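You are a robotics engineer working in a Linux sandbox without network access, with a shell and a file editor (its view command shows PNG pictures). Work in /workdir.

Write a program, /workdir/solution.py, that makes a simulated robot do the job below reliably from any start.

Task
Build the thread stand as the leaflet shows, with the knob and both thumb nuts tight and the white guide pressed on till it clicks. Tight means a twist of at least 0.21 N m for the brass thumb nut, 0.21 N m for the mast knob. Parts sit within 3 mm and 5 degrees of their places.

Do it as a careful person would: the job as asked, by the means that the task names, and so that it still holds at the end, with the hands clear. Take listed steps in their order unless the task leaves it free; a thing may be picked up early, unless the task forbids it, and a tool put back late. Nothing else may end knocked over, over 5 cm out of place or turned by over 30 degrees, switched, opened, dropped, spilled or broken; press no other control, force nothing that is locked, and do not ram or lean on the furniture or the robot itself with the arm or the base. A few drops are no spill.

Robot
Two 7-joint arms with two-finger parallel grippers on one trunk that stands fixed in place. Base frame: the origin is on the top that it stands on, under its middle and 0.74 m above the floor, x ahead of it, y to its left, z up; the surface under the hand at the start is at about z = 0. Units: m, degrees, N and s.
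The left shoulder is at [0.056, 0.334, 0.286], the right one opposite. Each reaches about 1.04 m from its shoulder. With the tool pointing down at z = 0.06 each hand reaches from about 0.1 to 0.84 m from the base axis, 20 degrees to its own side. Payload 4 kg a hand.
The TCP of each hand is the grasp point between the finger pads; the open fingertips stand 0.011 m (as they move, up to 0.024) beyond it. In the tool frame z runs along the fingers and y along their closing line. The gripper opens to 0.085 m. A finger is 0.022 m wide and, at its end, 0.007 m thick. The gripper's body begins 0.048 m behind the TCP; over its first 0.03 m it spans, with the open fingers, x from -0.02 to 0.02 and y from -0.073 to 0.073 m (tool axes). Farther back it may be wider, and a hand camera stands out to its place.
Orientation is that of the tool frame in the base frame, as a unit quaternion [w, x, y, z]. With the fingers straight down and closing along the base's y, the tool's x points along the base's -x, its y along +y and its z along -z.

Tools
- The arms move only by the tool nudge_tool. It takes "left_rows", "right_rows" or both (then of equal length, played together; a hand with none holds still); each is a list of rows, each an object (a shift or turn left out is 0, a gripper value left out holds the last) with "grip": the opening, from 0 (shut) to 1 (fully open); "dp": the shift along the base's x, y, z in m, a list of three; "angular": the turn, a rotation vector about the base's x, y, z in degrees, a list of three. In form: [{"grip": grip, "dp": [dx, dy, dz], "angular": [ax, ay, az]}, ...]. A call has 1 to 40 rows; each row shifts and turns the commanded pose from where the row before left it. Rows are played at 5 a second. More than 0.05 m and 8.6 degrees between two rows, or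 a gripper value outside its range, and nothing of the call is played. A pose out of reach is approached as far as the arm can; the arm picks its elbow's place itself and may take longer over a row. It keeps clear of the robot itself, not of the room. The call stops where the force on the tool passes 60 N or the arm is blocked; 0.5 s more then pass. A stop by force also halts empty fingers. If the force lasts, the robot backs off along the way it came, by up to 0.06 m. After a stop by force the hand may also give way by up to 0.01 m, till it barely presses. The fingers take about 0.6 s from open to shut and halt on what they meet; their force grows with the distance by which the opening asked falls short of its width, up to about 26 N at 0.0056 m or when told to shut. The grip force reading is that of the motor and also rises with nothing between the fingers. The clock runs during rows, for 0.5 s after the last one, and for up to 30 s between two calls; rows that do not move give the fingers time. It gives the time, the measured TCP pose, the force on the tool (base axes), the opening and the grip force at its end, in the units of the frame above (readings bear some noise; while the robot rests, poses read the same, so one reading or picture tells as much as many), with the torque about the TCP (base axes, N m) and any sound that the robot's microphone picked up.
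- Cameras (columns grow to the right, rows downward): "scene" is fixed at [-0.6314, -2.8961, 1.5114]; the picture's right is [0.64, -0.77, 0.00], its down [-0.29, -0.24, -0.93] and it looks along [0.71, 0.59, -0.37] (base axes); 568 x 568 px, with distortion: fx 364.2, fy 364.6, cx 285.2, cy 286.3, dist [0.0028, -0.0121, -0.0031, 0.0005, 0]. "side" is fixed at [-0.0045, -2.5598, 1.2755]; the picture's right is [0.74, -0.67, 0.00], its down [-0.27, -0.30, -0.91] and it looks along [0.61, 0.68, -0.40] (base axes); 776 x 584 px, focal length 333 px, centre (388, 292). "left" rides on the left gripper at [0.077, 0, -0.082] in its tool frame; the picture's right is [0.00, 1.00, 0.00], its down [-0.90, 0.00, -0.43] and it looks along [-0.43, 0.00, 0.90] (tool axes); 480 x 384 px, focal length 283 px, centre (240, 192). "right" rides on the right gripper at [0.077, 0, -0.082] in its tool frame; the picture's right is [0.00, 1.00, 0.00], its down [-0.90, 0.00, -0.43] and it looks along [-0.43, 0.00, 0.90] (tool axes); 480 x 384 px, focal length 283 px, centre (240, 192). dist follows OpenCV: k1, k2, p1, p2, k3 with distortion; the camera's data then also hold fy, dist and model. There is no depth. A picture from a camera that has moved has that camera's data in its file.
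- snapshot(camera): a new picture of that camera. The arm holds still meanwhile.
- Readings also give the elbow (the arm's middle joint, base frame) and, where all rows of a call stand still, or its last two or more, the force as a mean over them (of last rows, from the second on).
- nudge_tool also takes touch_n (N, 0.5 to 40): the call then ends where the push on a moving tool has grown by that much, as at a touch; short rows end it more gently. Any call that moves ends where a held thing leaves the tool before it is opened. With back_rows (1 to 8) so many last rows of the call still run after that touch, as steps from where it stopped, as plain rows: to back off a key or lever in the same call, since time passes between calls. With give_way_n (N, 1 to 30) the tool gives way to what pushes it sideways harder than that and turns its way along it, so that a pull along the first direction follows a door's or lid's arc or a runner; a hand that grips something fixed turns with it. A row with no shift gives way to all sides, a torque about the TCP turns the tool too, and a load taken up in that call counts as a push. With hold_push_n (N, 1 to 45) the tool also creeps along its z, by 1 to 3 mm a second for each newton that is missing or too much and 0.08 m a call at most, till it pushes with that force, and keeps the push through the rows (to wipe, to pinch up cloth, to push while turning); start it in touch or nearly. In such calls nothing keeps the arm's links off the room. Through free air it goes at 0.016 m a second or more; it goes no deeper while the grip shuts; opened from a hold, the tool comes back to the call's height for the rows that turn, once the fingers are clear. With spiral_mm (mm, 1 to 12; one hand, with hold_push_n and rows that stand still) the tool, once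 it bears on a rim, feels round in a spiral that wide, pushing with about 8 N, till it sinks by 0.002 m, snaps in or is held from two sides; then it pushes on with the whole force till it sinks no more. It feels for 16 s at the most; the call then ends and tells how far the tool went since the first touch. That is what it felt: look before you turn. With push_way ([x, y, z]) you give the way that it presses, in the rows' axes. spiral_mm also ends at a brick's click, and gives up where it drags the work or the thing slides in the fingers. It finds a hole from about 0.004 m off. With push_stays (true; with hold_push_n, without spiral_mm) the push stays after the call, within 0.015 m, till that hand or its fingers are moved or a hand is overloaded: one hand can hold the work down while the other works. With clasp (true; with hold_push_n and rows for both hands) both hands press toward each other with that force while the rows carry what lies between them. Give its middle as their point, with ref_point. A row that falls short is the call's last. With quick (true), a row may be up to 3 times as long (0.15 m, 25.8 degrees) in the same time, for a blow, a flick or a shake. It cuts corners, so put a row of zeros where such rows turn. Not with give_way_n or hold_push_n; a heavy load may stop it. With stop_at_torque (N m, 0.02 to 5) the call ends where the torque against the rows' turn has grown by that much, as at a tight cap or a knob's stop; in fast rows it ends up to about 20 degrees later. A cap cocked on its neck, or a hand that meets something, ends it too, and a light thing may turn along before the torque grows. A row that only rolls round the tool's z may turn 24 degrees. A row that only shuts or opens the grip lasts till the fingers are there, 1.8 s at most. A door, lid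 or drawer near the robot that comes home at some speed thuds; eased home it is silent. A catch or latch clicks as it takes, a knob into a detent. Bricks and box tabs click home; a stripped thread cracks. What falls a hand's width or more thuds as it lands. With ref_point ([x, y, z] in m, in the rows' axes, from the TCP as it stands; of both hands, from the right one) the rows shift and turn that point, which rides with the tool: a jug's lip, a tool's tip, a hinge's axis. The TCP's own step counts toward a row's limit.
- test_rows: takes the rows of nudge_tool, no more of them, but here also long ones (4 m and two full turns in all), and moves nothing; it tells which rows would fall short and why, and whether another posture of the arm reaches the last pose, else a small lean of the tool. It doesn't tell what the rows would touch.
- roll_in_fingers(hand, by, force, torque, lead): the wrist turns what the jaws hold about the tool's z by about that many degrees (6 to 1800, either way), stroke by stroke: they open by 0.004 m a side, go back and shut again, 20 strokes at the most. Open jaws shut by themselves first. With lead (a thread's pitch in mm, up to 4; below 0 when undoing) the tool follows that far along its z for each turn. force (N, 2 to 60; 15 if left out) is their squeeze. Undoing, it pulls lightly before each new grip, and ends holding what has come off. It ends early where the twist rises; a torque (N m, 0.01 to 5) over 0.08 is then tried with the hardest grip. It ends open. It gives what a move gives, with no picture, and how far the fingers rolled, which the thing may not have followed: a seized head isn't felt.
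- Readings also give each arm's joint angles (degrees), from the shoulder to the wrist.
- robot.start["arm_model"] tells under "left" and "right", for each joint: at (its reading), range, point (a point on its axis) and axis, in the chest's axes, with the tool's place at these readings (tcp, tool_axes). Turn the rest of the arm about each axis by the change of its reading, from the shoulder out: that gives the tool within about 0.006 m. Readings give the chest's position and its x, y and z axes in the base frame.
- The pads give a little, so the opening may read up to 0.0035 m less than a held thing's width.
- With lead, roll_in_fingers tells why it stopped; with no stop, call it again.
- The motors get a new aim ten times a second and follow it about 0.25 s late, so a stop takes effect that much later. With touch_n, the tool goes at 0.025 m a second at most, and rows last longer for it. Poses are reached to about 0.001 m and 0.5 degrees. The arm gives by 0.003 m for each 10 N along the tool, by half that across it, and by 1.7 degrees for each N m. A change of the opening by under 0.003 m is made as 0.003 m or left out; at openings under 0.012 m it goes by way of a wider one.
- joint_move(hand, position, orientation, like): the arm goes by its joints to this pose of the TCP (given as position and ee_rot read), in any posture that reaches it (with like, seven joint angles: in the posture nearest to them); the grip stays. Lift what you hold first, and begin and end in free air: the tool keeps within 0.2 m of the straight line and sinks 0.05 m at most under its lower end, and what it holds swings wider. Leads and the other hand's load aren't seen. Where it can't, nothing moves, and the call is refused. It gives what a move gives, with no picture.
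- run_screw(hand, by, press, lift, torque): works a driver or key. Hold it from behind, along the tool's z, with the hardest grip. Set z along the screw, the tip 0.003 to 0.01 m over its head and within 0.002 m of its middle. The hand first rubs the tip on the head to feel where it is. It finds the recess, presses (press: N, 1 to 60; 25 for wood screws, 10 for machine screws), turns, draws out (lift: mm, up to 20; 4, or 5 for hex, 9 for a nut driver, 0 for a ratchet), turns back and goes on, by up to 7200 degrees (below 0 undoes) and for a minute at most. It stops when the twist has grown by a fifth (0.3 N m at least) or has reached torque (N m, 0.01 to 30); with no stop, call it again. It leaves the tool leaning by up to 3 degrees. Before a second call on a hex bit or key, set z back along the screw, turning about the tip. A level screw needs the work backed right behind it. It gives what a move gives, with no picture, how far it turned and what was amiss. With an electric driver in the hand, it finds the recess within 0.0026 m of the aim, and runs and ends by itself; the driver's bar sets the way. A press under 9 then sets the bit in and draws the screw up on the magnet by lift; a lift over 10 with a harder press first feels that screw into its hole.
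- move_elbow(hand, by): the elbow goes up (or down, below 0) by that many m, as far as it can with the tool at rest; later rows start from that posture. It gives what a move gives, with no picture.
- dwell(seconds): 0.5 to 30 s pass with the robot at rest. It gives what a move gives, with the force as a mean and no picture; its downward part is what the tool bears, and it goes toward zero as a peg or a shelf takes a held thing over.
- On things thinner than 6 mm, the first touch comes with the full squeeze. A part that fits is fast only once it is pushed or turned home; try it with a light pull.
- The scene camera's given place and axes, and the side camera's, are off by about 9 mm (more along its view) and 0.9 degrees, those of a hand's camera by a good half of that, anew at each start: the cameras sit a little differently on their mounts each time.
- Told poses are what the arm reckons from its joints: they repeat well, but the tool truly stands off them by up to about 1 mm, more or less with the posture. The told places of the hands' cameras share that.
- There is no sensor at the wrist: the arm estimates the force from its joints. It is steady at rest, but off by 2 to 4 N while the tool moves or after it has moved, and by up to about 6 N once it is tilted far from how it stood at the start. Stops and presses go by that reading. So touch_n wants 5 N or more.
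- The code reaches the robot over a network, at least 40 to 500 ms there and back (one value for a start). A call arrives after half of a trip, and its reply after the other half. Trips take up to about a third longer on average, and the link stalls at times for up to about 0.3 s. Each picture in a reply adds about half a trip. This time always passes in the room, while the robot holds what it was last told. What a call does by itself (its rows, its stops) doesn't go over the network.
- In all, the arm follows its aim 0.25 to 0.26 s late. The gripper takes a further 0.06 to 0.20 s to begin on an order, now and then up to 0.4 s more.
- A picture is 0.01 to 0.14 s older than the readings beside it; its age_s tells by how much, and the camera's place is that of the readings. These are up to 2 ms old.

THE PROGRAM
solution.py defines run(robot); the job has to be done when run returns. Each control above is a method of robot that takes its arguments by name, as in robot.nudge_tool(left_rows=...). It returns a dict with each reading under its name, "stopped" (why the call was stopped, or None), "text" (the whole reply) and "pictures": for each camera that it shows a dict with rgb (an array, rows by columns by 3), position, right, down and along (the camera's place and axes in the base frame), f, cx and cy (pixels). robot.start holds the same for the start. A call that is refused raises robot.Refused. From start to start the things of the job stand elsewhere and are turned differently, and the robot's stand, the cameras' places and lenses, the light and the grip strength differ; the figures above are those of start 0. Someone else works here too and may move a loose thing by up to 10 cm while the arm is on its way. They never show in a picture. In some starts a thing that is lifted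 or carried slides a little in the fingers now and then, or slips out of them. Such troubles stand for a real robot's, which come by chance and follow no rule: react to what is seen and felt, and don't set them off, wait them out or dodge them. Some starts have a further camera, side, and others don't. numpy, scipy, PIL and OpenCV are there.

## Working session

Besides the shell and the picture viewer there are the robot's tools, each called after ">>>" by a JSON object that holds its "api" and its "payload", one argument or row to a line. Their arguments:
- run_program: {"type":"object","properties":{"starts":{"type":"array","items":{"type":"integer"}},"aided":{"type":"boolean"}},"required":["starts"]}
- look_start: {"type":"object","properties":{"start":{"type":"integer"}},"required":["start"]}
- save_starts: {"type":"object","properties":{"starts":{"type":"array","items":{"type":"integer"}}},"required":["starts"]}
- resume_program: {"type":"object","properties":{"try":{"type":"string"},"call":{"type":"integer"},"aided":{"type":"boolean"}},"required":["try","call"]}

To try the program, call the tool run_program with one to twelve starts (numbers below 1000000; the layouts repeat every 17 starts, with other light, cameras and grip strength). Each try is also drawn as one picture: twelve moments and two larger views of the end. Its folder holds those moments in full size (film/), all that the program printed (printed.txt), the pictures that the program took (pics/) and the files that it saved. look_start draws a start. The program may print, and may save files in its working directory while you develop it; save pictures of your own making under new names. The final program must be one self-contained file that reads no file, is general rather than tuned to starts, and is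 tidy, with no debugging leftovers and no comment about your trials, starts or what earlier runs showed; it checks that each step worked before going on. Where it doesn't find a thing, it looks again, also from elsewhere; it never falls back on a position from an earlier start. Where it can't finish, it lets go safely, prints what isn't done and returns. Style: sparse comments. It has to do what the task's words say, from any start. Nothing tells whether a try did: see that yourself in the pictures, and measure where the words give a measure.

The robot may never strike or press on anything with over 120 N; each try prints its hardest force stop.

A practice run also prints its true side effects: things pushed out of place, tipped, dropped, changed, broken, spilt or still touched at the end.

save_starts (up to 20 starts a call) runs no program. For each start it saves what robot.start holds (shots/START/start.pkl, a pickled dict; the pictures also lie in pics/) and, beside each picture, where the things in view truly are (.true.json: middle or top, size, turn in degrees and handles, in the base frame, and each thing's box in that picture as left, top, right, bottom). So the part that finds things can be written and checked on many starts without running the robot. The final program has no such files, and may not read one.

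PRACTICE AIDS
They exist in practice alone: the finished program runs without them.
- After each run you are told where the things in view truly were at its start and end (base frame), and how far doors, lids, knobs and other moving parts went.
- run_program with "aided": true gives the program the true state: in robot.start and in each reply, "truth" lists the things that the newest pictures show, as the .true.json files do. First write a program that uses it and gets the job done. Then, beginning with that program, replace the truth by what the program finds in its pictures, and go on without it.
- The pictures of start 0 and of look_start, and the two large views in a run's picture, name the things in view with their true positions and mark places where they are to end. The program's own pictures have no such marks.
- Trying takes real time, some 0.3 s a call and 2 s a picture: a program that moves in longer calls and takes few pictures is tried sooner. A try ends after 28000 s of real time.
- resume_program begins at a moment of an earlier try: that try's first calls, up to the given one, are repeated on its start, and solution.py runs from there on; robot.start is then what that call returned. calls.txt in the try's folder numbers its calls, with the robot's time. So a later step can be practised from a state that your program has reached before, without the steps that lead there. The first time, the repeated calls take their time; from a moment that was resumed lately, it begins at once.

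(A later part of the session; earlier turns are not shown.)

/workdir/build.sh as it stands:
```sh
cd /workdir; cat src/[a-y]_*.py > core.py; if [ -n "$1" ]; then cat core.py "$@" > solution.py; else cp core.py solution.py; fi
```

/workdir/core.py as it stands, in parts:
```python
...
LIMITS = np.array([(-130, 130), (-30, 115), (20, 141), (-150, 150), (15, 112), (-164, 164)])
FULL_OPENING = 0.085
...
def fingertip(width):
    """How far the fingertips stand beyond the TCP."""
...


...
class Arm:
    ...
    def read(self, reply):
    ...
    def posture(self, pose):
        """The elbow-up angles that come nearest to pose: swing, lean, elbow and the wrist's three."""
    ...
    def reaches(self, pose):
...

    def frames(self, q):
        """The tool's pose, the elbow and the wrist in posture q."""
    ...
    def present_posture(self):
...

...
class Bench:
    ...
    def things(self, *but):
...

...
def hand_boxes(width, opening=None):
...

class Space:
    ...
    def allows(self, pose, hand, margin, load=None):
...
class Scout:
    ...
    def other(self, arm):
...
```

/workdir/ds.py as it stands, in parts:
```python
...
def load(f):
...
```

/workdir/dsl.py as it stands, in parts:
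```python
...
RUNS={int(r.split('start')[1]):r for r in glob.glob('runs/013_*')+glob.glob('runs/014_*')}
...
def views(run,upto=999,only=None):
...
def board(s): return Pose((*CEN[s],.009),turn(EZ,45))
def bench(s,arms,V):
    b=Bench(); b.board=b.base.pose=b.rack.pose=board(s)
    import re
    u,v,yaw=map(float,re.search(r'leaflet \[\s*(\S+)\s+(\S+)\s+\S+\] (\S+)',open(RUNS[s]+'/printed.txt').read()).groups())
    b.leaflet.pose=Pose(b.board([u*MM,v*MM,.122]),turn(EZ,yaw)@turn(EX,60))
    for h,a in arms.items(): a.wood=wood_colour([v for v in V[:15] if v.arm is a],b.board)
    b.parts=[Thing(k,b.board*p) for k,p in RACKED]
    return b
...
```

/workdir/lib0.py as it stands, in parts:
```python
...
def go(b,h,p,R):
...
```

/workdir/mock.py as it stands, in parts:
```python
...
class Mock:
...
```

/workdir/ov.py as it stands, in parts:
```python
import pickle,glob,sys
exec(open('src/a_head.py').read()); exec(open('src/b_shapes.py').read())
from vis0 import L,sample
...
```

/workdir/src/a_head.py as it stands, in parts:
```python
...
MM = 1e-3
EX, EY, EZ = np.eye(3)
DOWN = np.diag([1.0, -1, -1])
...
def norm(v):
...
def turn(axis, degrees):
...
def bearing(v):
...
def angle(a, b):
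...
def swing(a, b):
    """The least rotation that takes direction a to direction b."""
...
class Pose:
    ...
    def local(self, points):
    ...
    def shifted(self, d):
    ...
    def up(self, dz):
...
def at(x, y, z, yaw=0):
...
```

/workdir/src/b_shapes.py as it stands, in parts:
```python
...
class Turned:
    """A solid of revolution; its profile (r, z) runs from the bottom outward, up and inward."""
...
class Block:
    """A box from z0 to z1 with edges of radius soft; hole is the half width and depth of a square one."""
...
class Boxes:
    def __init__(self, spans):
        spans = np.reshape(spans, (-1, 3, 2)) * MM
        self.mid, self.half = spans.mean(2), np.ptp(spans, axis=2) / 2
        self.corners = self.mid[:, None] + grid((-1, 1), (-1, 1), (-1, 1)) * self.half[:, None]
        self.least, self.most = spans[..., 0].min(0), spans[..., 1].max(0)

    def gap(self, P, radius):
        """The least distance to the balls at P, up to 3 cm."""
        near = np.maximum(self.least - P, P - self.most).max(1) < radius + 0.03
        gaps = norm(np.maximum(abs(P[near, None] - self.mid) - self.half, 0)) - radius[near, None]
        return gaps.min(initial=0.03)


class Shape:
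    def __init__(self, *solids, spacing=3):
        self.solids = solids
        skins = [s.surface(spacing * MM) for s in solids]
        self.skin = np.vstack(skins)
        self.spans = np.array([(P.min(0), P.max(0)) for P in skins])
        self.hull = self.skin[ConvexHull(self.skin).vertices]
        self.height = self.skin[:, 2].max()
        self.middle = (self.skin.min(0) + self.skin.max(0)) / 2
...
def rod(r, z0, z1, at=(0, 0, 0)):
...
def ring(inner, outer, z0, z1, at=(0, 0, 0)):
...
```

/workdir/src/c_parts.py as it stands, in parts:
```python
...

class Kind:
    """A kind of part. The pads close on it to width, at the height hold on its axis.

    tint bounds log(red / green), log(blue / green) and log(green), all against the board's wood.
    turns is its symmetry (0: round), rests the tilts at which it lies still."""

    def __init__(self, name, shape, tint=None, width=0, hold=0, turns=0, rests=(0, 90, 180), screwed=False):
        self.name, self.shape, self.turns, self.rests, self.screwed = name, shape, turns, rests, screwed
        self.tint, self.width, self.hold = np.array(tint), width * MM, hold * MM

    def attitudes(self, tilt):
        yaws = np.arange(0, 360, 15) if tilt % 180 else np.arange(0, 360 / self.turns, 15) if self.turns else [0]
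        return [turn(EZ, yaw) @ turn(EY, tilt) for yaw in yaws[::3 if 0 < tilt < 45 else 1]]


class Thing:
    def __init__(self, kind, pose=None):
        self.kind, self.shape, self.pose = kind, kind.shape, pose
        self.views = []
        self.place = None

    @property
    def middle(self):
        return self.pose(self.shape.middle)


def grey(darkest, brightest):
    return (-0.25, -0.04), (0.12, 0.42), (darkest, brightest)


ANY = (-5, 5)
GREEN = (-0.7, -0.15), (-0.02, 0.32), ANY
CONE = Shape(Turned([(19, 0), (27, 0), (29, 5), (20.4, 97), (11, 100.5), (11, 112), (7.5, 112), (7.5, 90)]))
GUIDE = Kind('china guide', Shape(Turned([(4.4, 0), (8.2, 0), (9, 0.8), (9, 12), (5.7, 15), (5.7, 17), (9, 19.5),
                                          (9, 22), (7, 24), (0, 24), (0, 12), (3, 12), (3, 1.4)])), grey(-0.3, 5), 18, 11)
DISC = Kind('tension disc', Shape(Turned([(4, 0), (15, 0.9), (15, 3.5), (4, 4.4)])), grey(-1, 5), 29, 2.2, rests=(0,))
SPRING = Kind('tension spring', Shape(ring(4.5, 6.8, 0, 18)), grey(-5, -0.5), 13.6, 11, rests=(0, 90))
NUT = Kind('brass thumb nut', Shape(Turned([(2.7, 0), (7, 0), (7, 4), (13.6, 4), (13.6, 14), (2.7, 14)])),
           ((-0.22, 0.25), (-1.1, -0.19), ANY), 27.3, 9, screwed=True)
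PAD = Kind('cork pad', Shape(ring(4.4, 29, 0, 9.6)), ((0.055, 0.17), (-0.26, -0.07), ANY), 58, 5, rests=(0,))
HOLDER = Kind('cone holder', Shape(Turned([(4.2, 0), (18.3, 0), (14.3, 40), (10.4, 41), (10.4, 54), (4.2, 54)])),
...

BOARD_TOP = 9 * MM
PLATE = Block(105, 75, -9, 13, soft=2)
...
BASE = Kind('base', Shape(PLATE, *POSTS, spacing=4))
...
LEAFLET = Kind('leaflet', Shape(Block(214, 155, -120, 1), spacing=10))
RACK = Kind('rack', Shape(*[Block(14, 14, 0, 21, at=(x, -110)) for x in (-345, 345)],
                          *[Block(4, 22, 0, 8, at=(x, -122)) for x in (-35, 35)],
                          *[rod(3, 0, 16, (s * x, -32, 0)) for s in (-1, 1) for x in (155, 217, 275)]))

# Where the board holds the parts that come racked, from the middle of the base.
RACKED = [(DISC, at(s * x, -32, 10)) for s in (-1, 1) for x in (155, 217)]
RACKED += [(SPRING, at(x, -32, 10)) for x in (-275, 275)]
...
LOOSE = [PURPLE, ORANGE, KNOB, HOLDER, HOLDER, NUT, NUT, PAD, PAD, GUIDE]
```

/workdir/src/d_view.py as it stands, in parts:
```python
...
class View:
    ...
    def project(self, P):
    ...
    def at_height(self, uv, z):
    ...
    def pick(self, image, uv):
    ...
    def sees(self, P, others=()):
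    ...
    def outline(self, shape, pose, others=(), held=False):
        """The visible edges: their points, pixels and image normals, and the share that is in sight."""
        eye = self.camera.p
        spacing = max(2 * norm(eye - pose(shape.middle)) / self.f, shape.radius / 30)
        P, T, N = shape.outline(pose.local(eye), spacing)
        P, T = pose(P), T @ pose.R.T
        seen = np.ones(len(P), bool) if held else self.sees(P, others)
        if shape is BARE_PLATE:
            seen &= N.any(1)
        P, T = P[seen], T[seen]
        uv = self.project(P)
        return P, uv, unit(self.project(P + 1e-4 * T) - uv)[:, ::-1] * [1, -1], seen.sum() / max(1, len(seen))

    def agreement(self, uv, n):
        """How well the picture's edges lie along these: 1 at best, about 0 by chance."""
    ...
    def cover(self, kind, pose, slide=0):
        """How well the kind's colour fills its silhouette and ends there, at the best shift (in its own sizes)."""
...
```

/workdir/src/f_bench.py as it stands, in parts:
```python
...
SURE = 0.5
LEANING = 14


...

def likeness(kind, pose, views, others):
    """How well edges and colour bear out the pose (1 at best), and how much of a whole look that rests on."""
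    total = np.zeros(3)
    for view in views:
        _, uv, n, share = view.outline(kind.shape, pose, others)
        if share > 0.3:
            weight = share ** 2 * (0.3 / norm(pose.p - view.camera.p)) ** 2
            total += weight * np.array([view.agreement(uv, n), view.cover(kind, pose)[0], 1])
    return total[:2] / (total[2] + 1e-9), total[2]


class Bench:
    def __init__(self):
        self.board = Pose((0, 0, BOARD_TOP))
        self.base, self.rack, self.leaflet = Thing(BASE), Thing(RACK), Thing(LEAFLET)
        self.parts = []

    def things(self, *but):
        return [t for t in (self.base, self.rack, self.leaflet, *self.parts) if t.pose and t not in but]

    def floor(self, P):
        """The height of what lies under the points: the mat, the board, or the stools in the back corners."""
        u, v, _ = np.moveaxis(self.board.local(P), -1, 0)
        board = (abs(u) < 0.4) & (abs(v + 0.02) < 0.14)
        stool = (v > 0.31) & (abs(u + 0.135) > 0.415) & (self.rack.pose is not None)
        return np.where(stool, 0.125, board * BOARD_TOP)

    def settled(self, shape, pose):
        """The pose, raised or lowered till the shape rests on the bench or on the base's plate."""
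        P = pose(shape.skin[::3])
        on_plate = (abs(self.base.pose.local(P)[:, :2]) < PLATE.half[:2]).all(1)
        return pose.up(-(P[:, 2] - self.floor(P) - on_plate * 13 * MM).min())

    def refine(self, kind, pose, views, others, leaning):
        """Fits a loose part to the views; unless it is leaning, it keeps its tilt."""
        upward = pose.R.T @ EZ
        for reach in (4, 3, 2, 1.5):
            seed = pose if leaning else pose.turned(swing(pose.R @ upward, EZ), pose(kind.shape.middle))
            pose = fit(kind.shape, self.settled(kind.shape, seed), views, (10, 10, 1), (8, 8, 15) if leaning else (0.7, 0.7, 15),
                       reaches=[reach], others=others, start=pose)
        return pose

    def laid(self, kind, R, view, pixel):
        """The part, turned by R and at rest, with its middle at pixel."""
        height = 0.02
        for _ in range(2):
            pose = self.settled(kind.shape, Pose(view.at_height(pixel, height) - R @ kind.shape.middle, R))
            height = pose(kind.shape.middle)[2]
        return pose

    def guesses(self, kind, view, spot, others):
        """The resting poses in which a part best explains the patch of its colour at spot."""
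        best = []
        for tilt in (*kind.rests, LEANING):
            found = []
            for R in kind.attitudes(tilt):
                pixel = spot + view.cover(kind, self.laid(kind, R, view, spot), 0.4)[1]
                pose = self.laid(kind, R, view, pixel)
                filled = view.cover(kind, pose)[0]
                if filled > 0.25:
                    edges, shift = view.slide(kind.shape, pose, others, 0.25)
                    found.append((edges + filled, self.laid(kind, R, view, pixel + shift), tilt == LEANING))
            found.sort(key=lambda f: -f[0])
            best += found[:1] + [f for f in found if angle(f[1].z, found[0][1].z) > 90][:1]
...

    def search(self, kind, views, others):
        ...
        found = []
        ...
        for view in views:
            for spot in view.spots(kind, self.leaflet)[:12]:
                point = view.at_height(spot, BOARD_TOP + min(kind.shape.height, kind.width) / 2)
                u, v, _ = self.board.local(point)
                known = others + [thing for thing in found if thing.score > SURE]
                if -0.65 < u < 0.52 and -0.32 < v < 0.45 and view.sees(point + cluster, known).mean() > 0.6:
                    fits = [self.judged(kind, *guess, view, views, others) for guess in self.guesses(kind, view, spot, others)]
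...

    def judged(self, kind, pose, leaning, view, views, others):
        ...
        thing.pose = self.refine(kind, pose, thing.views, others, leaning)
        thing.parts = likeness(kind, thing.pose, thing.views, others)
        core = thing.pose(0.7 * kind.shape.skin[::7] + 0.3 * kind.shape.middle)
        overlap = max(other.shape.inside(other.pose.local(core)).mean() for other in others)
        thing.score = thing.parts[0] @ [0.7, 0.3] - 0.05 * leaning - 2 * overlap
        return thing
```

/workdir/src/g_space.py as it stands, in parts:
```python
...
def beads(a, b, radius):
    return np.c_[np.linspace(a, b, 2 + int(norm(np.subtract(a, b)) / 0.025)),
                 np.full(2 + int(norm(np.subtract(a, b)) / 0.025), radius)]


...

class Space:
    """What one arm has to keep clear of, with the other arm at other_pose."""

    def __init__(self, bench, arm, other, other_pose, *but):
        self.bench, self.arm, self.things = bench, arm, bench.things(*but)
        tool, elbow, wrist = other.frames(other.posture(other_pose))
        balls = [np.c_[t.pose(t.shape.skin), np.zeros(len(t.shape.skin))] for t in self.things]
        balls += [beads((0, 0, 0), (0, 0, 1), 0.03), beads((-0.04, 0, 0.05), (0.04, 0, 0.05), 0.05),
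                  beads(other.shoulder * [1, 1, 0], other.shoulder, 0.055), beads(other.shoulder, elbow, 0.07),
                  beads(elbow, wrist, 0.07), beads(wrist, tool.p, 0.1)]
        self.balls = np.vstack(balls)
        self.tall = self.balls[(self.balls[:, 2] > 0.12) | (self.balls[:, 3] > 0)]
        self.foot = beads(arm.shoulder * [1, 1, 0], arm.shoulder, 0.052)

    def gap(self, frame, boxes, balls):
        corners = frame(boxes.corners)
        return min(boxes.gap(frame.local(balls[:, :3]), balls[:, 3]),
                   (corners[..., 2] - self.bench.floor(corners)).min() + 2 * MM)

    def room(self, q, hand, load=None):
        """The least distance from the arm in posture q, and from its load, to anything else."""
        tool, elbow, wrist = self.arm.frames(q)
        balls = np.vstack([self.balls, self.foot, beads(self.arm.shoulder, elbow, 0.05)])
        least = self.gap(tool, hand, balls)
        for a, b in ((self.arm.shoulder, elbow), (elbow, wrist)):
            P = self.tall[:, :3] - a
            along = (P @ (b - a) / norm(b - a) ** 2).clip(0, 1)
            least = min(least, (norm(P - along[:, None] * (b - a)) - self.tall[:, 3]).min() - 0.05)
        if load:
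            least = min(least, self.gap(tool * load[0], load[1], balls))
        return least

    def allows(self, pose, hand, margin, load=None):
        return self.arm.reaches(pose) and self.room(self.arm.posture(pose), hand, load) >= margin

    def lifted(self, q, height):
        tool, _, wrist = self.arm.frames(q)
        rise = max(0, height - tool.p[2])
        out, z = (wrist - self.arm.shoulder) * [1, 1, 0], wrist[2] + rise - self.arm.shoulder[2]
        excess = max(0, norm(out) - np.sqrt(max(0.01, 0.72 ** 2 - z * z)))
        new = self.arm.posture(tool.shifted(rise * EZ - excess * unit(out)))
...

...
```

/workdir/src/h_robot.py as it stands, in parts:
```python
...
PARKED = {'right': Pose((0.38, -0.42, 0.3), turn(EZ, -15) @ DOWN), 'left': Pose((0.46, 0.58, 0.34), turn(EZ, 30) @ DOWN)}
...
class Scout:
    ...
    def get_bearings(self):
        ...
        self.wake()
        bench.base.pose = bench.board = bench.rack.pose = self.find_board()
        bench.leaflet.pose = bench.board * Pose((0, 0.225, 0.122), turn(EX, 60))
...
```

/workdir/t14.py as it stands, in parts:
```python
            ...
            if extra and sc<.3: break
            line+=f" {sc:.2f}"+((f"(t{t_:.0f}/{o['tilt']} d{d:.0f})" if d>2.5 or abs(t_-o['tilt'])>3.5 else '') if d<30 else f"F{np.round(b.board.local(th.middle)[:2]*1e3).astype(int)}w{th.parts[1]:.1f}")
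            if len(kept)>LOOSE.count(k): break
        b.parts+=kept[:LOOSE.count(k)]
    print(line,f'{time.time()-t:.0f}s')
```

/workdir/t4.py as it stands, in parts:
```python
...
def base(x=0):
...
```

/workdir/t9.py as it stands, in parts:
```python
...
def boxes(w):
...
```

View /workdir/v.png

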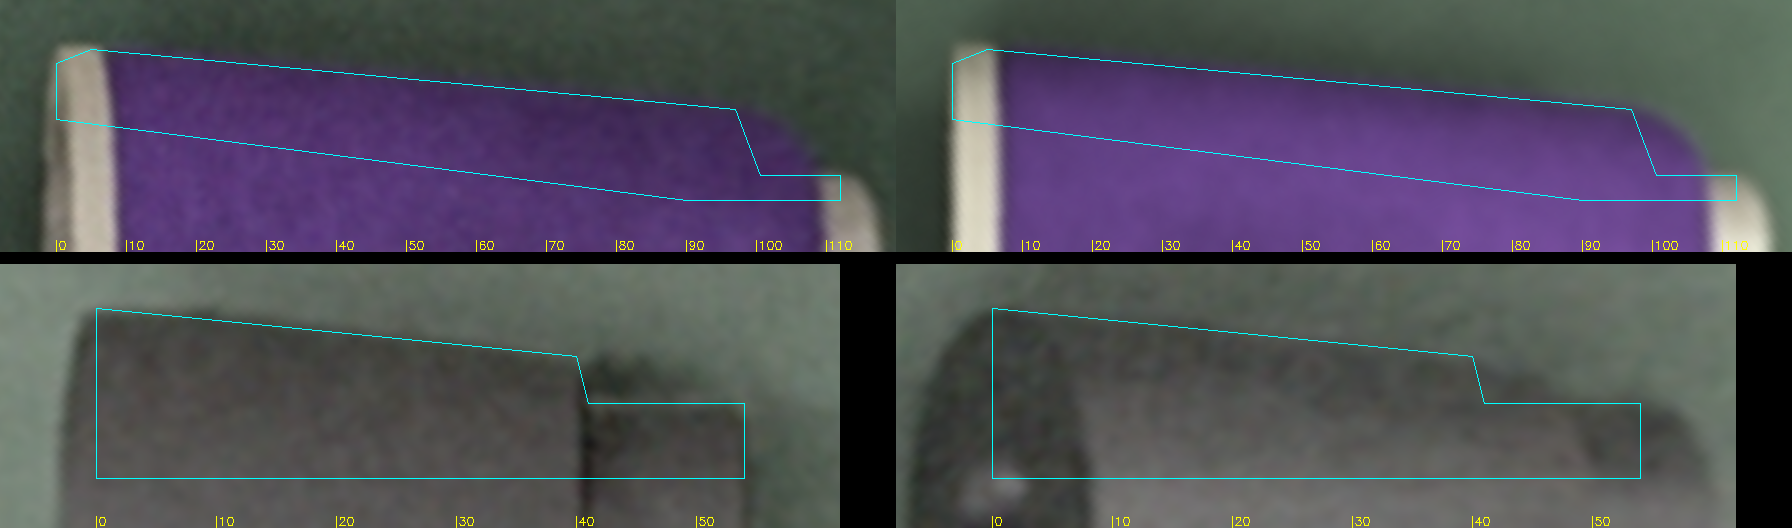

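```bash
cd /workdir
python - <<'E'
s=open('src/c_parts.py').read()
a=s.index("class Kind:"); b=s.index("BOARD_TOP =")
s=s[:a]+'''class Kind:
    """A kind of part; the pads may close on it at the heights in holds.

    tint bounds log(red / green), log(blue / green) and log(green), all against the board's wood.
    turns is its symmetry (0: round), rests the tilts at which it lies still."""

    def __init__(self, name, shape, tint=None, holds=(), rests=(0,), turns=0, screwed=False):
        self.name, self.shape, self.turns, self.rests, self.screwed = name, shape, turns, rests, screwed
        self.tint, self.holds, self.width = np.array(tint), np.array(holds) * MM, np.ptp(shape.skin[:, 1])
        self.leans = (14, 35) if shape.radius < 0.02 else (14,)

    def attitudes(self, tilt):
        yaws = np.arange(0, 360, 15) if tilt % 180 else np.arange(0, 360 / self.turns, 15) if self.turns else [0]
        return [turn(EZ, yaw) @ turn(EY, tilt) for yaw in yaws[::3 if tilt in self.leans else 1]]


class Thing:
    def __init__(self, kind, pose=None):
        self.kind, self.shape, self.pose = kind, kind.shape, pose
        self.views, self.score = [], 0
        self.seat = None

    @property
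    def middle(self):
        return self.pose(self.shape.middle)


def grey(darkest, brightest):
    return (-0.25, -0.04), (0.12, 0.42), (darkest, brightest)


ANY = (-5, 5)
GREEN = (-0.7, -0.15), (-0.02, 0.32), ANY
CONE = Shape(Turned([(19, 0), (29, 0), (29, 5.5), (28.6, 5.6), (20.2, 99), (11, 100.5), (11, 112), (7.5, 112), (7.5, 90)]))
GUIDE = Kind('china guide', Shape(Turned([(4.4, 0), (8.2, 0), (9, 0.8), (9, 12), (5.7, 15), (5.7, 17), (9, 19.5),
                                          (9, 22), (7, 24), (0, 24), (0, 12), (3, 12), (3, 1.4)])),
             grey(-0.3, 5), [11], (0, 90, 180))
DISC = Kind('tension disc', Shape(Turned([(4, 0), (15, 0.9), (15, 3.5), (4, 4.4)])), grey(-1, 5), [2.5])
SPRING = Kind('tension spring', Shape(ring(4.5, 6.8, 0, 18)), grey(-5, -0.5), [13, 9], (0, 90))
NUT = Kind('brass thumb nut', Shape(Turned([(2.7, 0), (7, 0), (7, 4), (13.6, 4), (13.6, 14), (2.7, 14)])),
           ((-0.22, 0.25), (-1.1, -0.19), ANY), [10], (0, 90, 180), screwed=True)
PAD = Kind('cork pad', Shape(ring(4.4, 29, 0, 9.6)), ((0.055, 0.17), (-0.26, -0.07), ANY), [6])
HOLDER = Kind('cone holder', Shape(Turned([(4.2, 0), (18.3, 0), (14.3, 40), (10.4, 41), (10.4, 54), (4.2, 54)])),
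              ((-0.25, 0.05), (0.03, 0.45), (-5, -0.7)), [49, 28], (0, 96, 180))
PURPLE = Kind('purple yarn cone', CONE, ((0, 0.45), (0.65, 1.3), ANY), [66, 80], (0, 95))
ORANGE = Kind('orange yarn cone', CONE, ((0.35, 0.85), (-1.4, -0.5), ANY), [66, 80], (0, 95))
GREEN_MAST = Kind('green mast', Shape(Block(5, 5, 0, 20), Block(9, 9, 20, 130, hole=(5.6, 20))),
                  GREEN, [110], (0, 90), turns=4)
SILVER_MAST = Kind('silver mast', Shape(Block(5, 5, 0, 20), Block(9, 9, 20, 120), Block(5, 5, 120, 128), rod(2.5, 128, 138)),
                   ((-0.25, 0.06), (-0.03, 0.42), (-0.9, 5)), [104], (0, 90), turns=4)
GUIDE_ARM = Kind('guide arm', Shape(Block(57, 11, 0, 10, hole=(5.7, 11)), *[ring(4.5, 11, 1, 9, (x, 0, 0)) for x in (-66, 66)]),
                 GREEN, [6], turns=2)
KNOB = Kind('mast knob', Shape(Turned([(2.5, 0), (7.7, 0), (7.7, 11), (13.7, 11), (13.7, 22.5), (12.2, 24), (0, 24),
                                       (0, 10), (2.5, 10)])),
            ((0.4, 1.6), (0.15, 0.6), ANY), [19], (0, 90, 62, 180), screwed=True)

'''+s[b:]
s+='''
# The leaflet's steps: the part, its place on the base, and the height (mm) of the post or socket that it goes on.
SIDES = (-66, 66)
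STEPS = [(GUIDE, at(0, -52, 24), 35)]
STEPS += [(DISC, at(x, -52, z), 59) for x in SIDES for z in (24, 28.4)]
STEPS += [(kind, at(x, -52, z), 59) for kind, z in ((SPRING, 32.8), (NUT, 50.8)) for x in SIDES]
STEPS += [(kind, at(x, 32, z), 89) for kind, z in ((PAD, 13), (HOLDER, 22.6)) for x in SIDES]
STEPS += [(PURPLE, at(-66, 32, 22.6), 89), (ORANGE, at(66, 32, 22.6), 89)]
STEPS += [(GREEN_MAST, at(0, 32, 17), 37), (SILVER_MAST, at(0, 32, 127), 147)]
STEPS += [(GUIDE_ARM, at(0, 32, 247), 265), (KNOB, at(0, 32, 257), 265)]
'''
open('src/c_parts.py','w').write(s)

s=open('src/f_bench.py').read()
s=s.replace("LEANING = 14\n","").replace("(*kind.rests, LEANING)","(*kind.rests, *kind.leans)").replace("tilt == LEANING","tilt in kind.leans")
a=s.index("    def floor(self"); b=s.index("    def refine(")
s=s[:a]+'''    def floor(self, P):
        """The height of what lies under the points: the mat, the board or the base's plate."""
        u, v, _ = np.moveaxis(self.board.local(P), -1, 0)
        plate = self.base.pose is not None and (abs(self.base.pose.local(P)[..., :2]) < PLATE.half[:2]).all(-1)
        return ((abs(u) < 0.4) & (abs(v + 0.02) < 0.14)) * BOARD_TOP + plate * 13 * MM

    def settled(self, shape, pose):
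        """The pose, raised or lowered till the shape rests on what is under it."""
        P = pose(shape.skin[::3])
        return pose.up(-(P[:, 2] - self.floor(P)).min())

'''+s[b:]
s=s.replace('''        self.base, self.rack, self.leaflet = Thing(BASE), Thing(RACK), Thing(LEAFLET)
''','''        self.base, self.rack, self.leaflet, self.stools = Thing(BASE), Thing(RACK), Thing(LEAFLET), Thing(STOOLS)
''').replace("(self.base, self.rack, self.leaflet, *self.parts)","(self.base, self.rack, self.leaflet, self.stools, *self.parts)")
s=s.replace("        height = 0.02\n","        height = 0.03\n")
s=s.replace("view.at_height(spot, BOARD_TOP + min(kind.shape.height, kind.width) / 2)","view.at_height(spot, BOARD_TOP + kind.shape.middle[2])")
s=s.replace("-0.65 < u < 0.52 and -0.32 < v < 0.45","-0.56 < u < 0.49 and -0.31 < v < 0.4")
s=s.replace("thing.score = thing.parts[0] @ [0.7, 0.3] - 0.05 * leaning","thing.score = likeness(kind, thing.pose, thing.views, others) - 0.04 * leaning").replace("        thing.parts = likeness(kind, thing.pose, thing.views, others)\n","")
a=s.index("def likeness"); b=s.index("class Bench")
s=s[:a]+'''def likeness(kind, pose, views, others):
    """How well edges and colour bear out the pose: 1 at best."""
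    total, weights = 0, 0.05
    for view in views:
        _, uv, n, share = view.outline(kind.shape, pose, others)
        if share > 0.3:
            weight = (share * 0.3 / norm(pose.p - view.camera.p)) ** 2
            total += weight * (0.7 * view.agreement(uv, n) + 0.3 * view.cover(kind, pose)[0])
            weights += weight
    return total / weights


'''+s[b:]
open('src/f_bench.py','w').write(s)
s=open('src/c_parts.py').read()
s=s.replace("\n# Where the board","STOOLS = Kind('stools', Shape(*[Block(90, 100, -9, 110, at=(x, 415)) for x in (-650, 375)], spacing=10))\n\n# Where the board")
open('src/c_parts.py','w').write(s)
s=open('src/h_robot.py').read().replace("bench.rack.pose = ","bench.rack.pose = bench.stools.pose = "); open('src/h_robot.py','w').write(s)
s=open('dsl.py').read().replace("b.rack.pose=","b.rack.pose=b.stools.pose="); open('dsl.py','w').write(s)
s=open('src/d_view.py').read()
s=s.replace("seen = np.ones(len(P), bool) if held else self.sees(P, others)","seen = (abs(self.project(P) - self.centre) < self.centre - 3).all(1) if held else self.sees(P, others)")
open('src/d_view.py','w').write(s)
s=open('t14.py').read().replace("w{th.parts[1]:.1f}","").replace("    print(line,","    pickle.dump(([(t.kind.name,t.pose.p,t.pose.R) for t in b.parts],),open(f'found{s}.pkl','wb'))\n    print(line,")
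open('t14.py','w').write(s)
E
cat > src/g_z_plan.py <<'E'


# ---------------------------------------------------------------- grasps

# Where on a finger's pad a part may be held, the best first: mm across the finger and back from its tip.
PAD_POINTS = [(0, 10), (0, 7), (0, 4.5), (5, 6), (-5, 6), (0, 3), (7, 4), (-7, 4), (8, 3), (-8, 3)]
CLEARANCE = 3 * MM


class Grasp:
    """A way to hold a part: the tool's pose in the part's frame, tilted from its axis about the closing line."""

    def __init__(self, kind, height, tilt, across, depth):
        skin, R = kind.shape.skin, DOWN @ turn(EY, tilt)
        nominal = np.ptp(skin[abs(skin[:, 2] - height) < 2 * MM, 1])
        self.tool = Pose(height * EZ - R @ [across * MM, 0, fingertip(nominal) - depth * MM], R)
        x, y, z = self.tool.local(skin).T
        passed = (abs(x) < 11.5 * MM) & (z < fingertip(nominal) + 0.5 * MM)
        self.width = 2 * abs(y[passed]).max(initial=0)
        self.opening = min(FULL_OPENING, self.width + 14 * MM)
        self.back = max(0.045, fingertip(nominal) - z.min() + 0.02)
        self.hand, self.closed = hand_boxes(self.width, self.opening), hand_boxes(self.width + 2 * MM)
        self.letting_go = hand_boxes(self.width, self.width + 9 * MM)
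        self.sound = abs(self.width - nominal) < 3.5 * MM and self.closed.gap(np.c_[x, y, z], 0 * x) > 0


class Plan:
    """An arm, a grasp, the tool's pose at the pick, and the part's pose where it is let go."""

    def __init__(self, cost, arm, grasp, pick, release):
        self.cost, self.arm, self.grasp, self.pick, self.release = cost, arm, grasp, pick, release
        self.standoff = pick.shifted(-grasp.back * pick.z)


def spins(kind, pose):
    """The poses in which the part looks the same."""
    if kind.turns:
        return [pose * at(0, 0, 0, yaw) for yaw in np.arange(0, 360, 360 / kind.turns)]
    tilt = angle(pose.z, EZ)
    R = turn(EZ, bearing(pose.z)) @ turn(EY, tilt) if tilt > 5 else swing(EZ, pose.z)
    return [Pose(pose.p, R @ turn(EZ, yaw)) for yaw in np.arange(0, 360, 15)]


def easiest(space, poses, grasp, hand, moves, posture):
    """Of the part's poses, the one at which the hand has most room and least to turn, also along the moves."""
    arm, options = space.arm, []
    for pose in poses:
        tool = pose * grasp.tool
        slope = angle(tool.z, -EZ)
        if slope < 75 and arm.reaches(tool):
            q = arm.posture(tool)
            strain = (8 - np.minimum(q - LIMITS[:, 0], LIMITS[:, 1] - q)).clip(0).sum()
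            options.append((0.3 * slope + 0.04 * abs(q - posture).max() + strain, q, pose, tool))
    best = np.inf, None, None
    for effort, q, pose, tool in sorted(options, key=lambda o: o[0]):
        if effort >= best[0]:
            break
        room = space.room(q, hand)
        cost = effort + 2.5 * max(0, 10 - room / MM)
        if room >= CLEARANCE and cost < best[0]:
            ends = [-grasp.back * tool.z, *moves]
            if all(space.allows(tool.shifted(share * d), hand, CLEARANCE) for d in ends for share in (1, 0.6, 0.3)):
                best = cost, pose, q
    return best


def plan_move(spaces, thing, goal, hover, drops, tilts):
    """The easiest way for one of the arms to take the thing and to bring it down on goal from the height hover."""
    kind, best = thing.kind, None
    options = [(0.3 * abs(tilt) + 3 * k + 8 * h, height, tilt, point) for tilt in tilts
               for h, height in enumerate(kind.holds) for k, point in enumerate(PAD_POINTS) if tilt or not point[0]]
    for cost, height, tilt, point in sorted(options):
        if best and cost > best.cost - 15:
            break
        grasp = Grasp(kind, height, tilt, *point)
        for space in spaces if grasp.sound else ():
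            taking, pose, q = easiest(space, spins(kind, thing.pose), grasp, grasp.hand, [0.03 * EZ],
                                      space.arm.present_posture())
            for drop in drops if pose else ():
                rise = hover - goal.p[2] - drop
                putting, release, _ = easiest(space, spins(kind, goal.up(drop)), grasp, grasp.letting_go, [rise * EZ], q)
                total = cost + taking + putting + 1.5 * drop / MM
                if release and (not best or total < best.cost):
                    best = Plan(total, space.arm, grasp, pose * grasp.tool, release)
    return best
E
mv src/g_z_plan.py src/h_plan.py; mv src/h_robot.py src/i_scout.py
sh build.sh; (python t14.py 1 2 3 5 6 8 9 > o1.txt & python t14.py 10 11 12 13 15 16 > o2.txt; wait); cat o1.txt o2.txt
cat > t19.py <<'E'
from dsl import *
import mock,time
kinds={k.name:k for k in LOOSE+[r[0] for r in RACKED]}
for s in map(int,sys.argv[1:]):
    arms,V=views(RUNS[s],15); b=bench(s,arms,V)
    b.parts=[Thing(kinds[n],Pose(p,R)) for n,p,R in pickle.load(open(f'found{s}.pkl','rb'))[0]]
    g=[t for t in b.parts if t.kind is GUIDE][0]
    if angle(g.pose.z,EZ)<60:
        R=turn(EZ,70)@turn(EY,90); g.pose=b.settled(g.shape,Pose(g.middle-R@g.shape.middle,R))
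    S=Scout(mock.Mock(s)); S.bench=b
    for a in S.arms.values(): a.aim=PARKED[a.hand]; a.joints[6]=a.side*a.posture(a.aim)[5]
    line=f's{s}'; t0=time.time()
    for kind,place,entry in STEPS:
        goal=b.base.pose*place
        th=min([t for t in b.parts if t.kind is kind and not t.seat],key=lambda t:norm(t.middle-goal.p))
        P=plan_move([S.space(a,th) for a in S.arms.values()],th,goal,(entry+9+12)*MM,[0.0015,0.006,0.012],[0] if kind.screwed else range(-90,91,15))
        n=kind.name.split()[-1 if kind.shape is not CONE else 0][:3]
        if P:
            tilt=angle(P.grasp.tool.z,-EZ)*-np.sign(P.grasp.tool.z[0])
            if P.cost>32 or s==1: line+=f" {n}:{P.arm.hand[0]}{P.cost:.0f}t{tilt:.0f}d{(P.release.p[2]-goal.p[2])/MM:.0f}"
        else: line+=f' {n}:NONE{np.round(b.board.local(th.middle)[:2]/MM).astype(int)}'
        th.pose=goal; th.seat=place
    print(line,f'{time.time()-t0:.0f}s')
E
python t19.py 1
```

```text
s1 pur 0.81 ora 0.76 kno 0.82 hol 0.63 0.62 nut 0.85 0.82 pad 0.89 0.88 gui 0.62 14s
s2 pur 0.74 ora 0.78 kno 0.83 hol 0.71 0.57 nut 0.89 0.87 pad 0.83 0.82 gui 0.63 16s
s3 pur 0.78 ora 0.75 kno 0.84 hol 0.85 0.59 nut 0.84 0.81 pad 0.82 0.81 gui 0.56 15s
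s5 pur 0.75 ora 0.76 kno 0.81(t1/0 d3) hol 0.62 0.60(t0/0 d3) nut 0.86 0.78 0.34F[-181   57] pad 0.82 0.79(t2/10 d1) gui 0.52 14s
s6 pur 0.80 ora 0.72 kno 0.84 hol 0.69 0.62 nut 0.86F[-354  -36] 0.72F[221  66] 0.32F[-215 -110] pad 0.92 0.81 gui 0.58(t25/88 d3) 14s
s8 pur 0.78 ora 0.71 kno 0.84 hol 0.75 0.73 nut 0.86 0.85 0.33F[-216 -123] pad 0.85 0.74 gui 0.51 15s
s9 pur 0.81 ora 0.75 kno 0.83 hol 0.78 0.64 nut 0.85 0.83F[ 416 -145] pad 0.91 0.90 gui 0.56 13s
s10 pur 0.82 ora 0.79 kno 0.84 hol 0.79 0.64 nut 0.87 0.80 0.32F[-218 -124] pad 0.91 0.85 gui 0.54 15s
s11 pur 0.53(t2/10 d5) ora 0.73 kno 0.79 hol 0.72 0.72 nut 0.87 0.83 pad 0.89 0.74 gui 0.52 14s
s12 pur 0.82 ora 0.71 kno 0.84 hol 0.64(t93/87 d2) 0.62 nut 0.90 0.86 pad 0.90 0.82 gui 0.55 16s
s13 pur 0.72 ora 0.73 kno 0.84 hol 0.70 0.63 nut 0.86 0.80 0.36F[-229  -96] pad 0.81 0.76 gui 0.56(t1/90 d6) 14s
s15 pur 0.74 ora 0.76 kno 0.81 hol 0.85 0.81 nut 0.85 0.64(t44/40 d1) 0.36F[-208 -101] pad 0.90 0.79 gui 0.53(t2/90 d6) 0.30F[ 382 -283] 14s
s16 pur 0.72 ora 0.74 kno 0.83 hol 0.83 0.59 nut 0.83F[423 -80] 0.83 0.35F[ -99 -194] pad 0.89 0.81 gui 0.62(t20/90 d3) 0.30F[ 376 -285] 14s
s1 gui:NONE[ 80 107] dis:r21t-0d2 dis:r44t-0d12 dis:l20t-0d2 dis:l26t-0d12 spr:r37t-0d2 spr:l36t-0d2 nut:NONE[-367  -66] nut:l18t-0d2 pad:l60t-0d12 pad:l92t-30d6 hol:NONE[271 187] hol:l21t-0d2 pur:r7t-0d2 ora:l19t-15d2 mas:r7t-0d2 mas:l34t-30d2 arm:l30t-0d6 kno:l6t-0d2 105s
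```

```bash
cd /workdir && python - <<'E'
s=open('src/b_shapes.py').read()
a=s.index("    def gap(self, P, radius)"); b=s.index("class Shape")
s=s[:a]+'''    def gaps(self, P):
        outside = np.maximum(abs(P[:, None] - self.mid) - self.half, 0)
        return np.sqrt(np.einsum('ijk,ijk->ij', outside, outside).min(1))


'''+s[b:]
s=s.replace("        self.least, self.most = spans[..., 0].min(0), spans[..., 1].max(0)\n","")
open('src/b_shapes.py','w').write(s)
s=open('src/h_plan.py').read()
s=s.replace("self.closed.gap(np.c_[x, y, z], 0 * x) > 0","self.closed.gaps(np.c_[x, y, z]).min() > 0")
s=s.replace("def easiest(space, poses, grasp, hand, moves, posture):","def easiest(space, poses, grasp, hand, clearance, moves, posture):")
s=s.replace("room >= CLEARANCE and","room >= clearance and").replace("hand, CLEARANCE) for","hand, clearance) for").replace("CLEARANCE = 3 * MM\n","")
s=s.replace("grasp.hand, [0.03 * EZ],","grasp.hand, 3 * MM, [0.03 * EZ],").replace("grasp.letting_go, [rise","grasp.letting_go, MM, [rise")
open('src/h_plan.py','w').write(s)
s=open('src/g_space.py').read()
a=s.index("class Space"); b=s.index("    def allows(")
s=s[:a]+'''class Space:
    """What one arm has to keep clear of, with the other arm at other_pose."""

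    def __init__(self, bench, arm, other, other_pose, *but):
        self.bench, self.arm = bench, arm
        tool, elbow, wrist = other.frames(other.posture(other_pose))
        self.points = np.vstack([t.pose(t.shape.skin) for t in bench.things(*but)])
        cells, self.cell_of = np.unique(np.round(self.points / 0.03), axis=0, return_inverse=True)
        self.cells, self.cell_of = cells * 0.03, self.cell_of.ravel()
        self.robot = np.vstack([beads((0, 0, 0), (0, 0, 1), 0.03), beads((-0.04, 0, 0.05), (0.04, 0, 0.05), 0.05),
                                beads(other.shoulder * [1, 1, 0], other.shoulder, 0.055), beads(other.shoulder, elbow, 0.07),
                                beads(elbow, wrist, 0.07), beads(wrist, tool.p, 0.1)])
        tall = self.cells[self.cells[:, 2] > 0.1]
        self.tall = np.vstack([self.robot, np.c_[tall, np.full(len(tall), 0.015)]])
        self.foot = beads(arm.shoulder * [1, 1, 0], arm.shoulder, 0.052)

    def gap(self, frame, boxes, balls):
        corners = frame(boxes.corners)
        least = min((corners[..., 2] - self.bench.floor(corners)).min() + 2 * MM,
                    (boxes.gaps(frame.local(balls[:, :3])) - balls[:, 3]).min(), 0.02)
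        near = ((self.cells > corners.min((0, 1)) - 0.035) & (self.cells < corners.max((0, 1)) + 0.035)).all(1)
        if least > 0 and near.any():
            near[near] = boxes.gaps(frame.local(self.cells[near])) < least + 0.026
            least = boxes.gaps(frame.local(self.points[near[self.cell_of]])).min(initial=least)
        return least

    def room(self, q, hand, load=None):
        """The least distance from the arm in posture q, and from its load, to anything else; 2 cm at most."""
        tool, elbow, wrist = self.arm.frames(q)
        balls = np.vstack([self.robot, self.foot, beads(self.arm.shoulder, elbow, 0.05)])
        least = self.gap(tool, hand, balls)
        for a, b in ((self.arm.shoulder, elbow), (elbow, wrist)) if least > 0 else ():
            P = self.tall[:, :3] - a
            along = (P @ (b - a) / norm(b - a) ** 2).clip(0, 1)
            least = min(least, (norm(P - along[:, None] * (b - a)) - self.tall[:, 3]).min() - 0.05)
        if load:
            least = min(least, self.gap(tool * load[0], load[1], balls))
        return least

'''+s[b:]
s=s.replace('''    return np.c_[np.linspace(a, b, 2 + int(norm(np.subtract(a, b)) / 0.025)),
                 np.full(2 + int(norm(np.subtract(a, b)) / 0.025), radius)]''','''    return np.linspace([*a, radius], [*b, radius], 2 + int(norm(np.subtract(a, b)) / 0.025))''')
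open('src/g_space.py','w').write(s)
E
sh build.sh; cat > t20.py <<'E'
from dsl import *
import mock,time,collections
kinds={k.name:k for k in LOOSE+[r[0] for r in RACKED]}
def setup(s):
    arms,V=views(RUNS[s],15); b=bench(s,arms,V)
    b.parts=[Thing(kinds[n],Pose(p,R)) for n,p,R in pickle.load(open(f'found{s}.pkl','rb'))[0]]
    S=Scout(mock.Mock(s)); S.bench=b
    for a in S.arms.values(): a.aim=PARKED[a.hand]; a.joints[6]=a.side*a.posture(a.aim)[5]
    return S,b
def culprit(b,th,tool,hand,arm):
    out=[(hand.gaps(tool.local(t.pose(t.shape.skin))).min(),t.kind.name[-7:]) for t in b.things(th)]
    c=tool(hand.corners); out.append(((c[...,2]-b.floor(c)).min()+.002,'floor'))
    g,n=min(out); 
    if g<.003 and n!='floor':
        t=[t for t in b.things(th) if t.kind.name[-7:]==n]; 
        P=np.vstack([tool.local(x.pose(x.shape.skin)) for x in t]); d=norm(np.maximum(abs(P[:,None]-hand.mid)-hand.half,0)).min(0); n+=str(d.argmin())
    return f'{n}:{g*1e3:.0f}'
def why(s,kind,uv,tilts,point=(0,4.5),h=0):
    S,b=setup(s); th=min([t for t in b.parts if t.kind is kind],key=lambda t:norm(b.board.local(t.middle)[:2]-np.array(uv)*MM))
    print(kind.name,'axis',np.round(b.board.R.T@th.pose.z,2),np.round(b.board.local(th.middle)/MM))
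    for tilt in tilts:
        g=Grasp(kind,kind.holds[h],tilt,*point); line=f' t{tilt} sound {g.sound}'
        for k,p in enumerate(spins(kind,th.pose)):
            tool=p*g.tool
            if angle(tool.z,-EZ)>75 or (angle(th.pose.z,EZ)>60 and abs(tool.R[2,1])>.1) or k%2: continue
            line+=f" |{k*15} {''.join(a.hand[0] for a in S.arms.values() if a.reaches(tool))} {culprit(b,th,tool,g.hand,None)}"
        print(line)
if __name__=='__main__':
    why(1,GUIDE,(80,107),(-90,-75,-60,-45,45,60,75,90))
    why(1,NUT,(-367,-66),(0,))
    why(1,HOLDER,(271,187),(-90,-60,-45,45,60,90),(0,7),1)
E
python t20.py
```

```text
china guide axis [0.65 0.76 0.02] [ 80. 107.   9.]
 t-90 sound True |180 l base:5
 t-75 sound True |180 l floor:5
 t-60 sound True |180 l leaflet9:0
 t-45 sound True |180 l leaflet3:0
 t45 sound True |0 l leaflet7:0
 t60 sound True |0 l leaflet10:0
 t75 sound True |0 l leaflet10:1
 t90 sound True |0 l base:5
brass thumb nut axis [-0.01  0.    1.  ] [-367.  -66.    8.]
 t0 sound True |0 l en mast9:0 |30 l en mast8:0 |60 l en mast2:0 |90 l en mast2:0 |120  en mast9:0 |150 l en mast9:0 |180 l en mast9:0 |210 l en mast8:0 |240 l en mast6:0 |270 l en mast6:0 |300 l en mast9:0 |330 l en mast9:0
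cone holder axis [ 0.01  0.99 -0.12] [271. 187.   8.]
 t-90 sound True |180 l floor:11
 t-60 sound True |180 l stools9:0
 t-45 sound True |180 l stools9:0
 t45 sound True |0 l floor:-4
 t60 sound True |0 l stools9:0
 t90 sound True |0 l floor:11
```

```bash
cd /workdir
cat src/h_plan.py | head -5; cat exp7.py | head -60; sed -n 1,12p runs/013_start1/calls.txt
```

```text
# ---------------------------------------------------------------- grasps

# Where on a finger's pad a part may be held, the best first: mm across the finger and back from its tip.
def run(robot):
    b=B(robot); h='right'; rng=np.random.default_rng(0)
    go(b,'left',[0.45,0.45,0.40],down(20))
    go(b,'right',[0.55,-0.0,0.28],down(0))
    aim(b,'left',[0.53,-0.0,0.38],-75,35,.34,'l_hand1')
    b.move('right',[0.55,0,0.28],down(90)); b.snap('left','l_hand2')
    grip(b,h,0); b.move('right',[0.55,0,0.28],down(110)); b.snap('left','l_hand3')
    go(b,'left',[0.45,0.45,0.40],down(20))
    go(b,h,[0.5,0.0,0.2],down(135)); cmd=np.array([.5,0,.2]); log=[]
    def step(d,n,tag,extra=0,**k):
        nonlocal cmd
        r=b.call('nudge_tool',right_rows=[{'dp':(np.array(d)/n*1e-3).tolist()}]*n+[{}]*extra,**k); cmd=cmd+np.array(d)*1e-3
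        log.append((tag,d,(np.array(r['right_position'])-cmd)*1e3))
    for k in range(3): step([0,0,0],1,'still')
    for k in range(3):
        step([0,0,30],1,'up'); step([0,0,-30],1,'down')
    for k in range(3):
        step([0,0,30],1,'up'); step([0,0,-30],10,'slowdown',2)
    for k in range(4): step([0,0,-2],1,'d2')
    for k in range(4): step([.5,0,0],1,'x.5')
    for k in range(4): step([0,1,0],1,'y1')
    for k in range(2):
        step([0,0,30],1,'up'); step([0,0,-30],6,'touch',touch_n=6)
    for k in range(2):
        step([40,0,0],1,'x+'); step([-40,0,0],1,'x-')
    for t,d,e in log: print(t,np.round(e,1).tolist(),end='; ')
    for w in (0,.02,.04,.06,.085):
        grip(b,h,w); b.snap(h,f'r_w{int(w*1000)}'); print(b.st['right_gripper_width'],end=' ')
1 1.1 s nudge_tool
2 2.2 s nudge_tool
3 10.2 s joint_move
4 11.3 s nudge_tool
5 18.9 s joint_move
6 19.8 s nudge_tool
7 23.7 s nudge_tool
8 23.9 s snapshot
9 26.4 s nudge_tool
10 26.7 s snapshot
11 29.1 s nudge_tool
12 29.3 s snapshot
```

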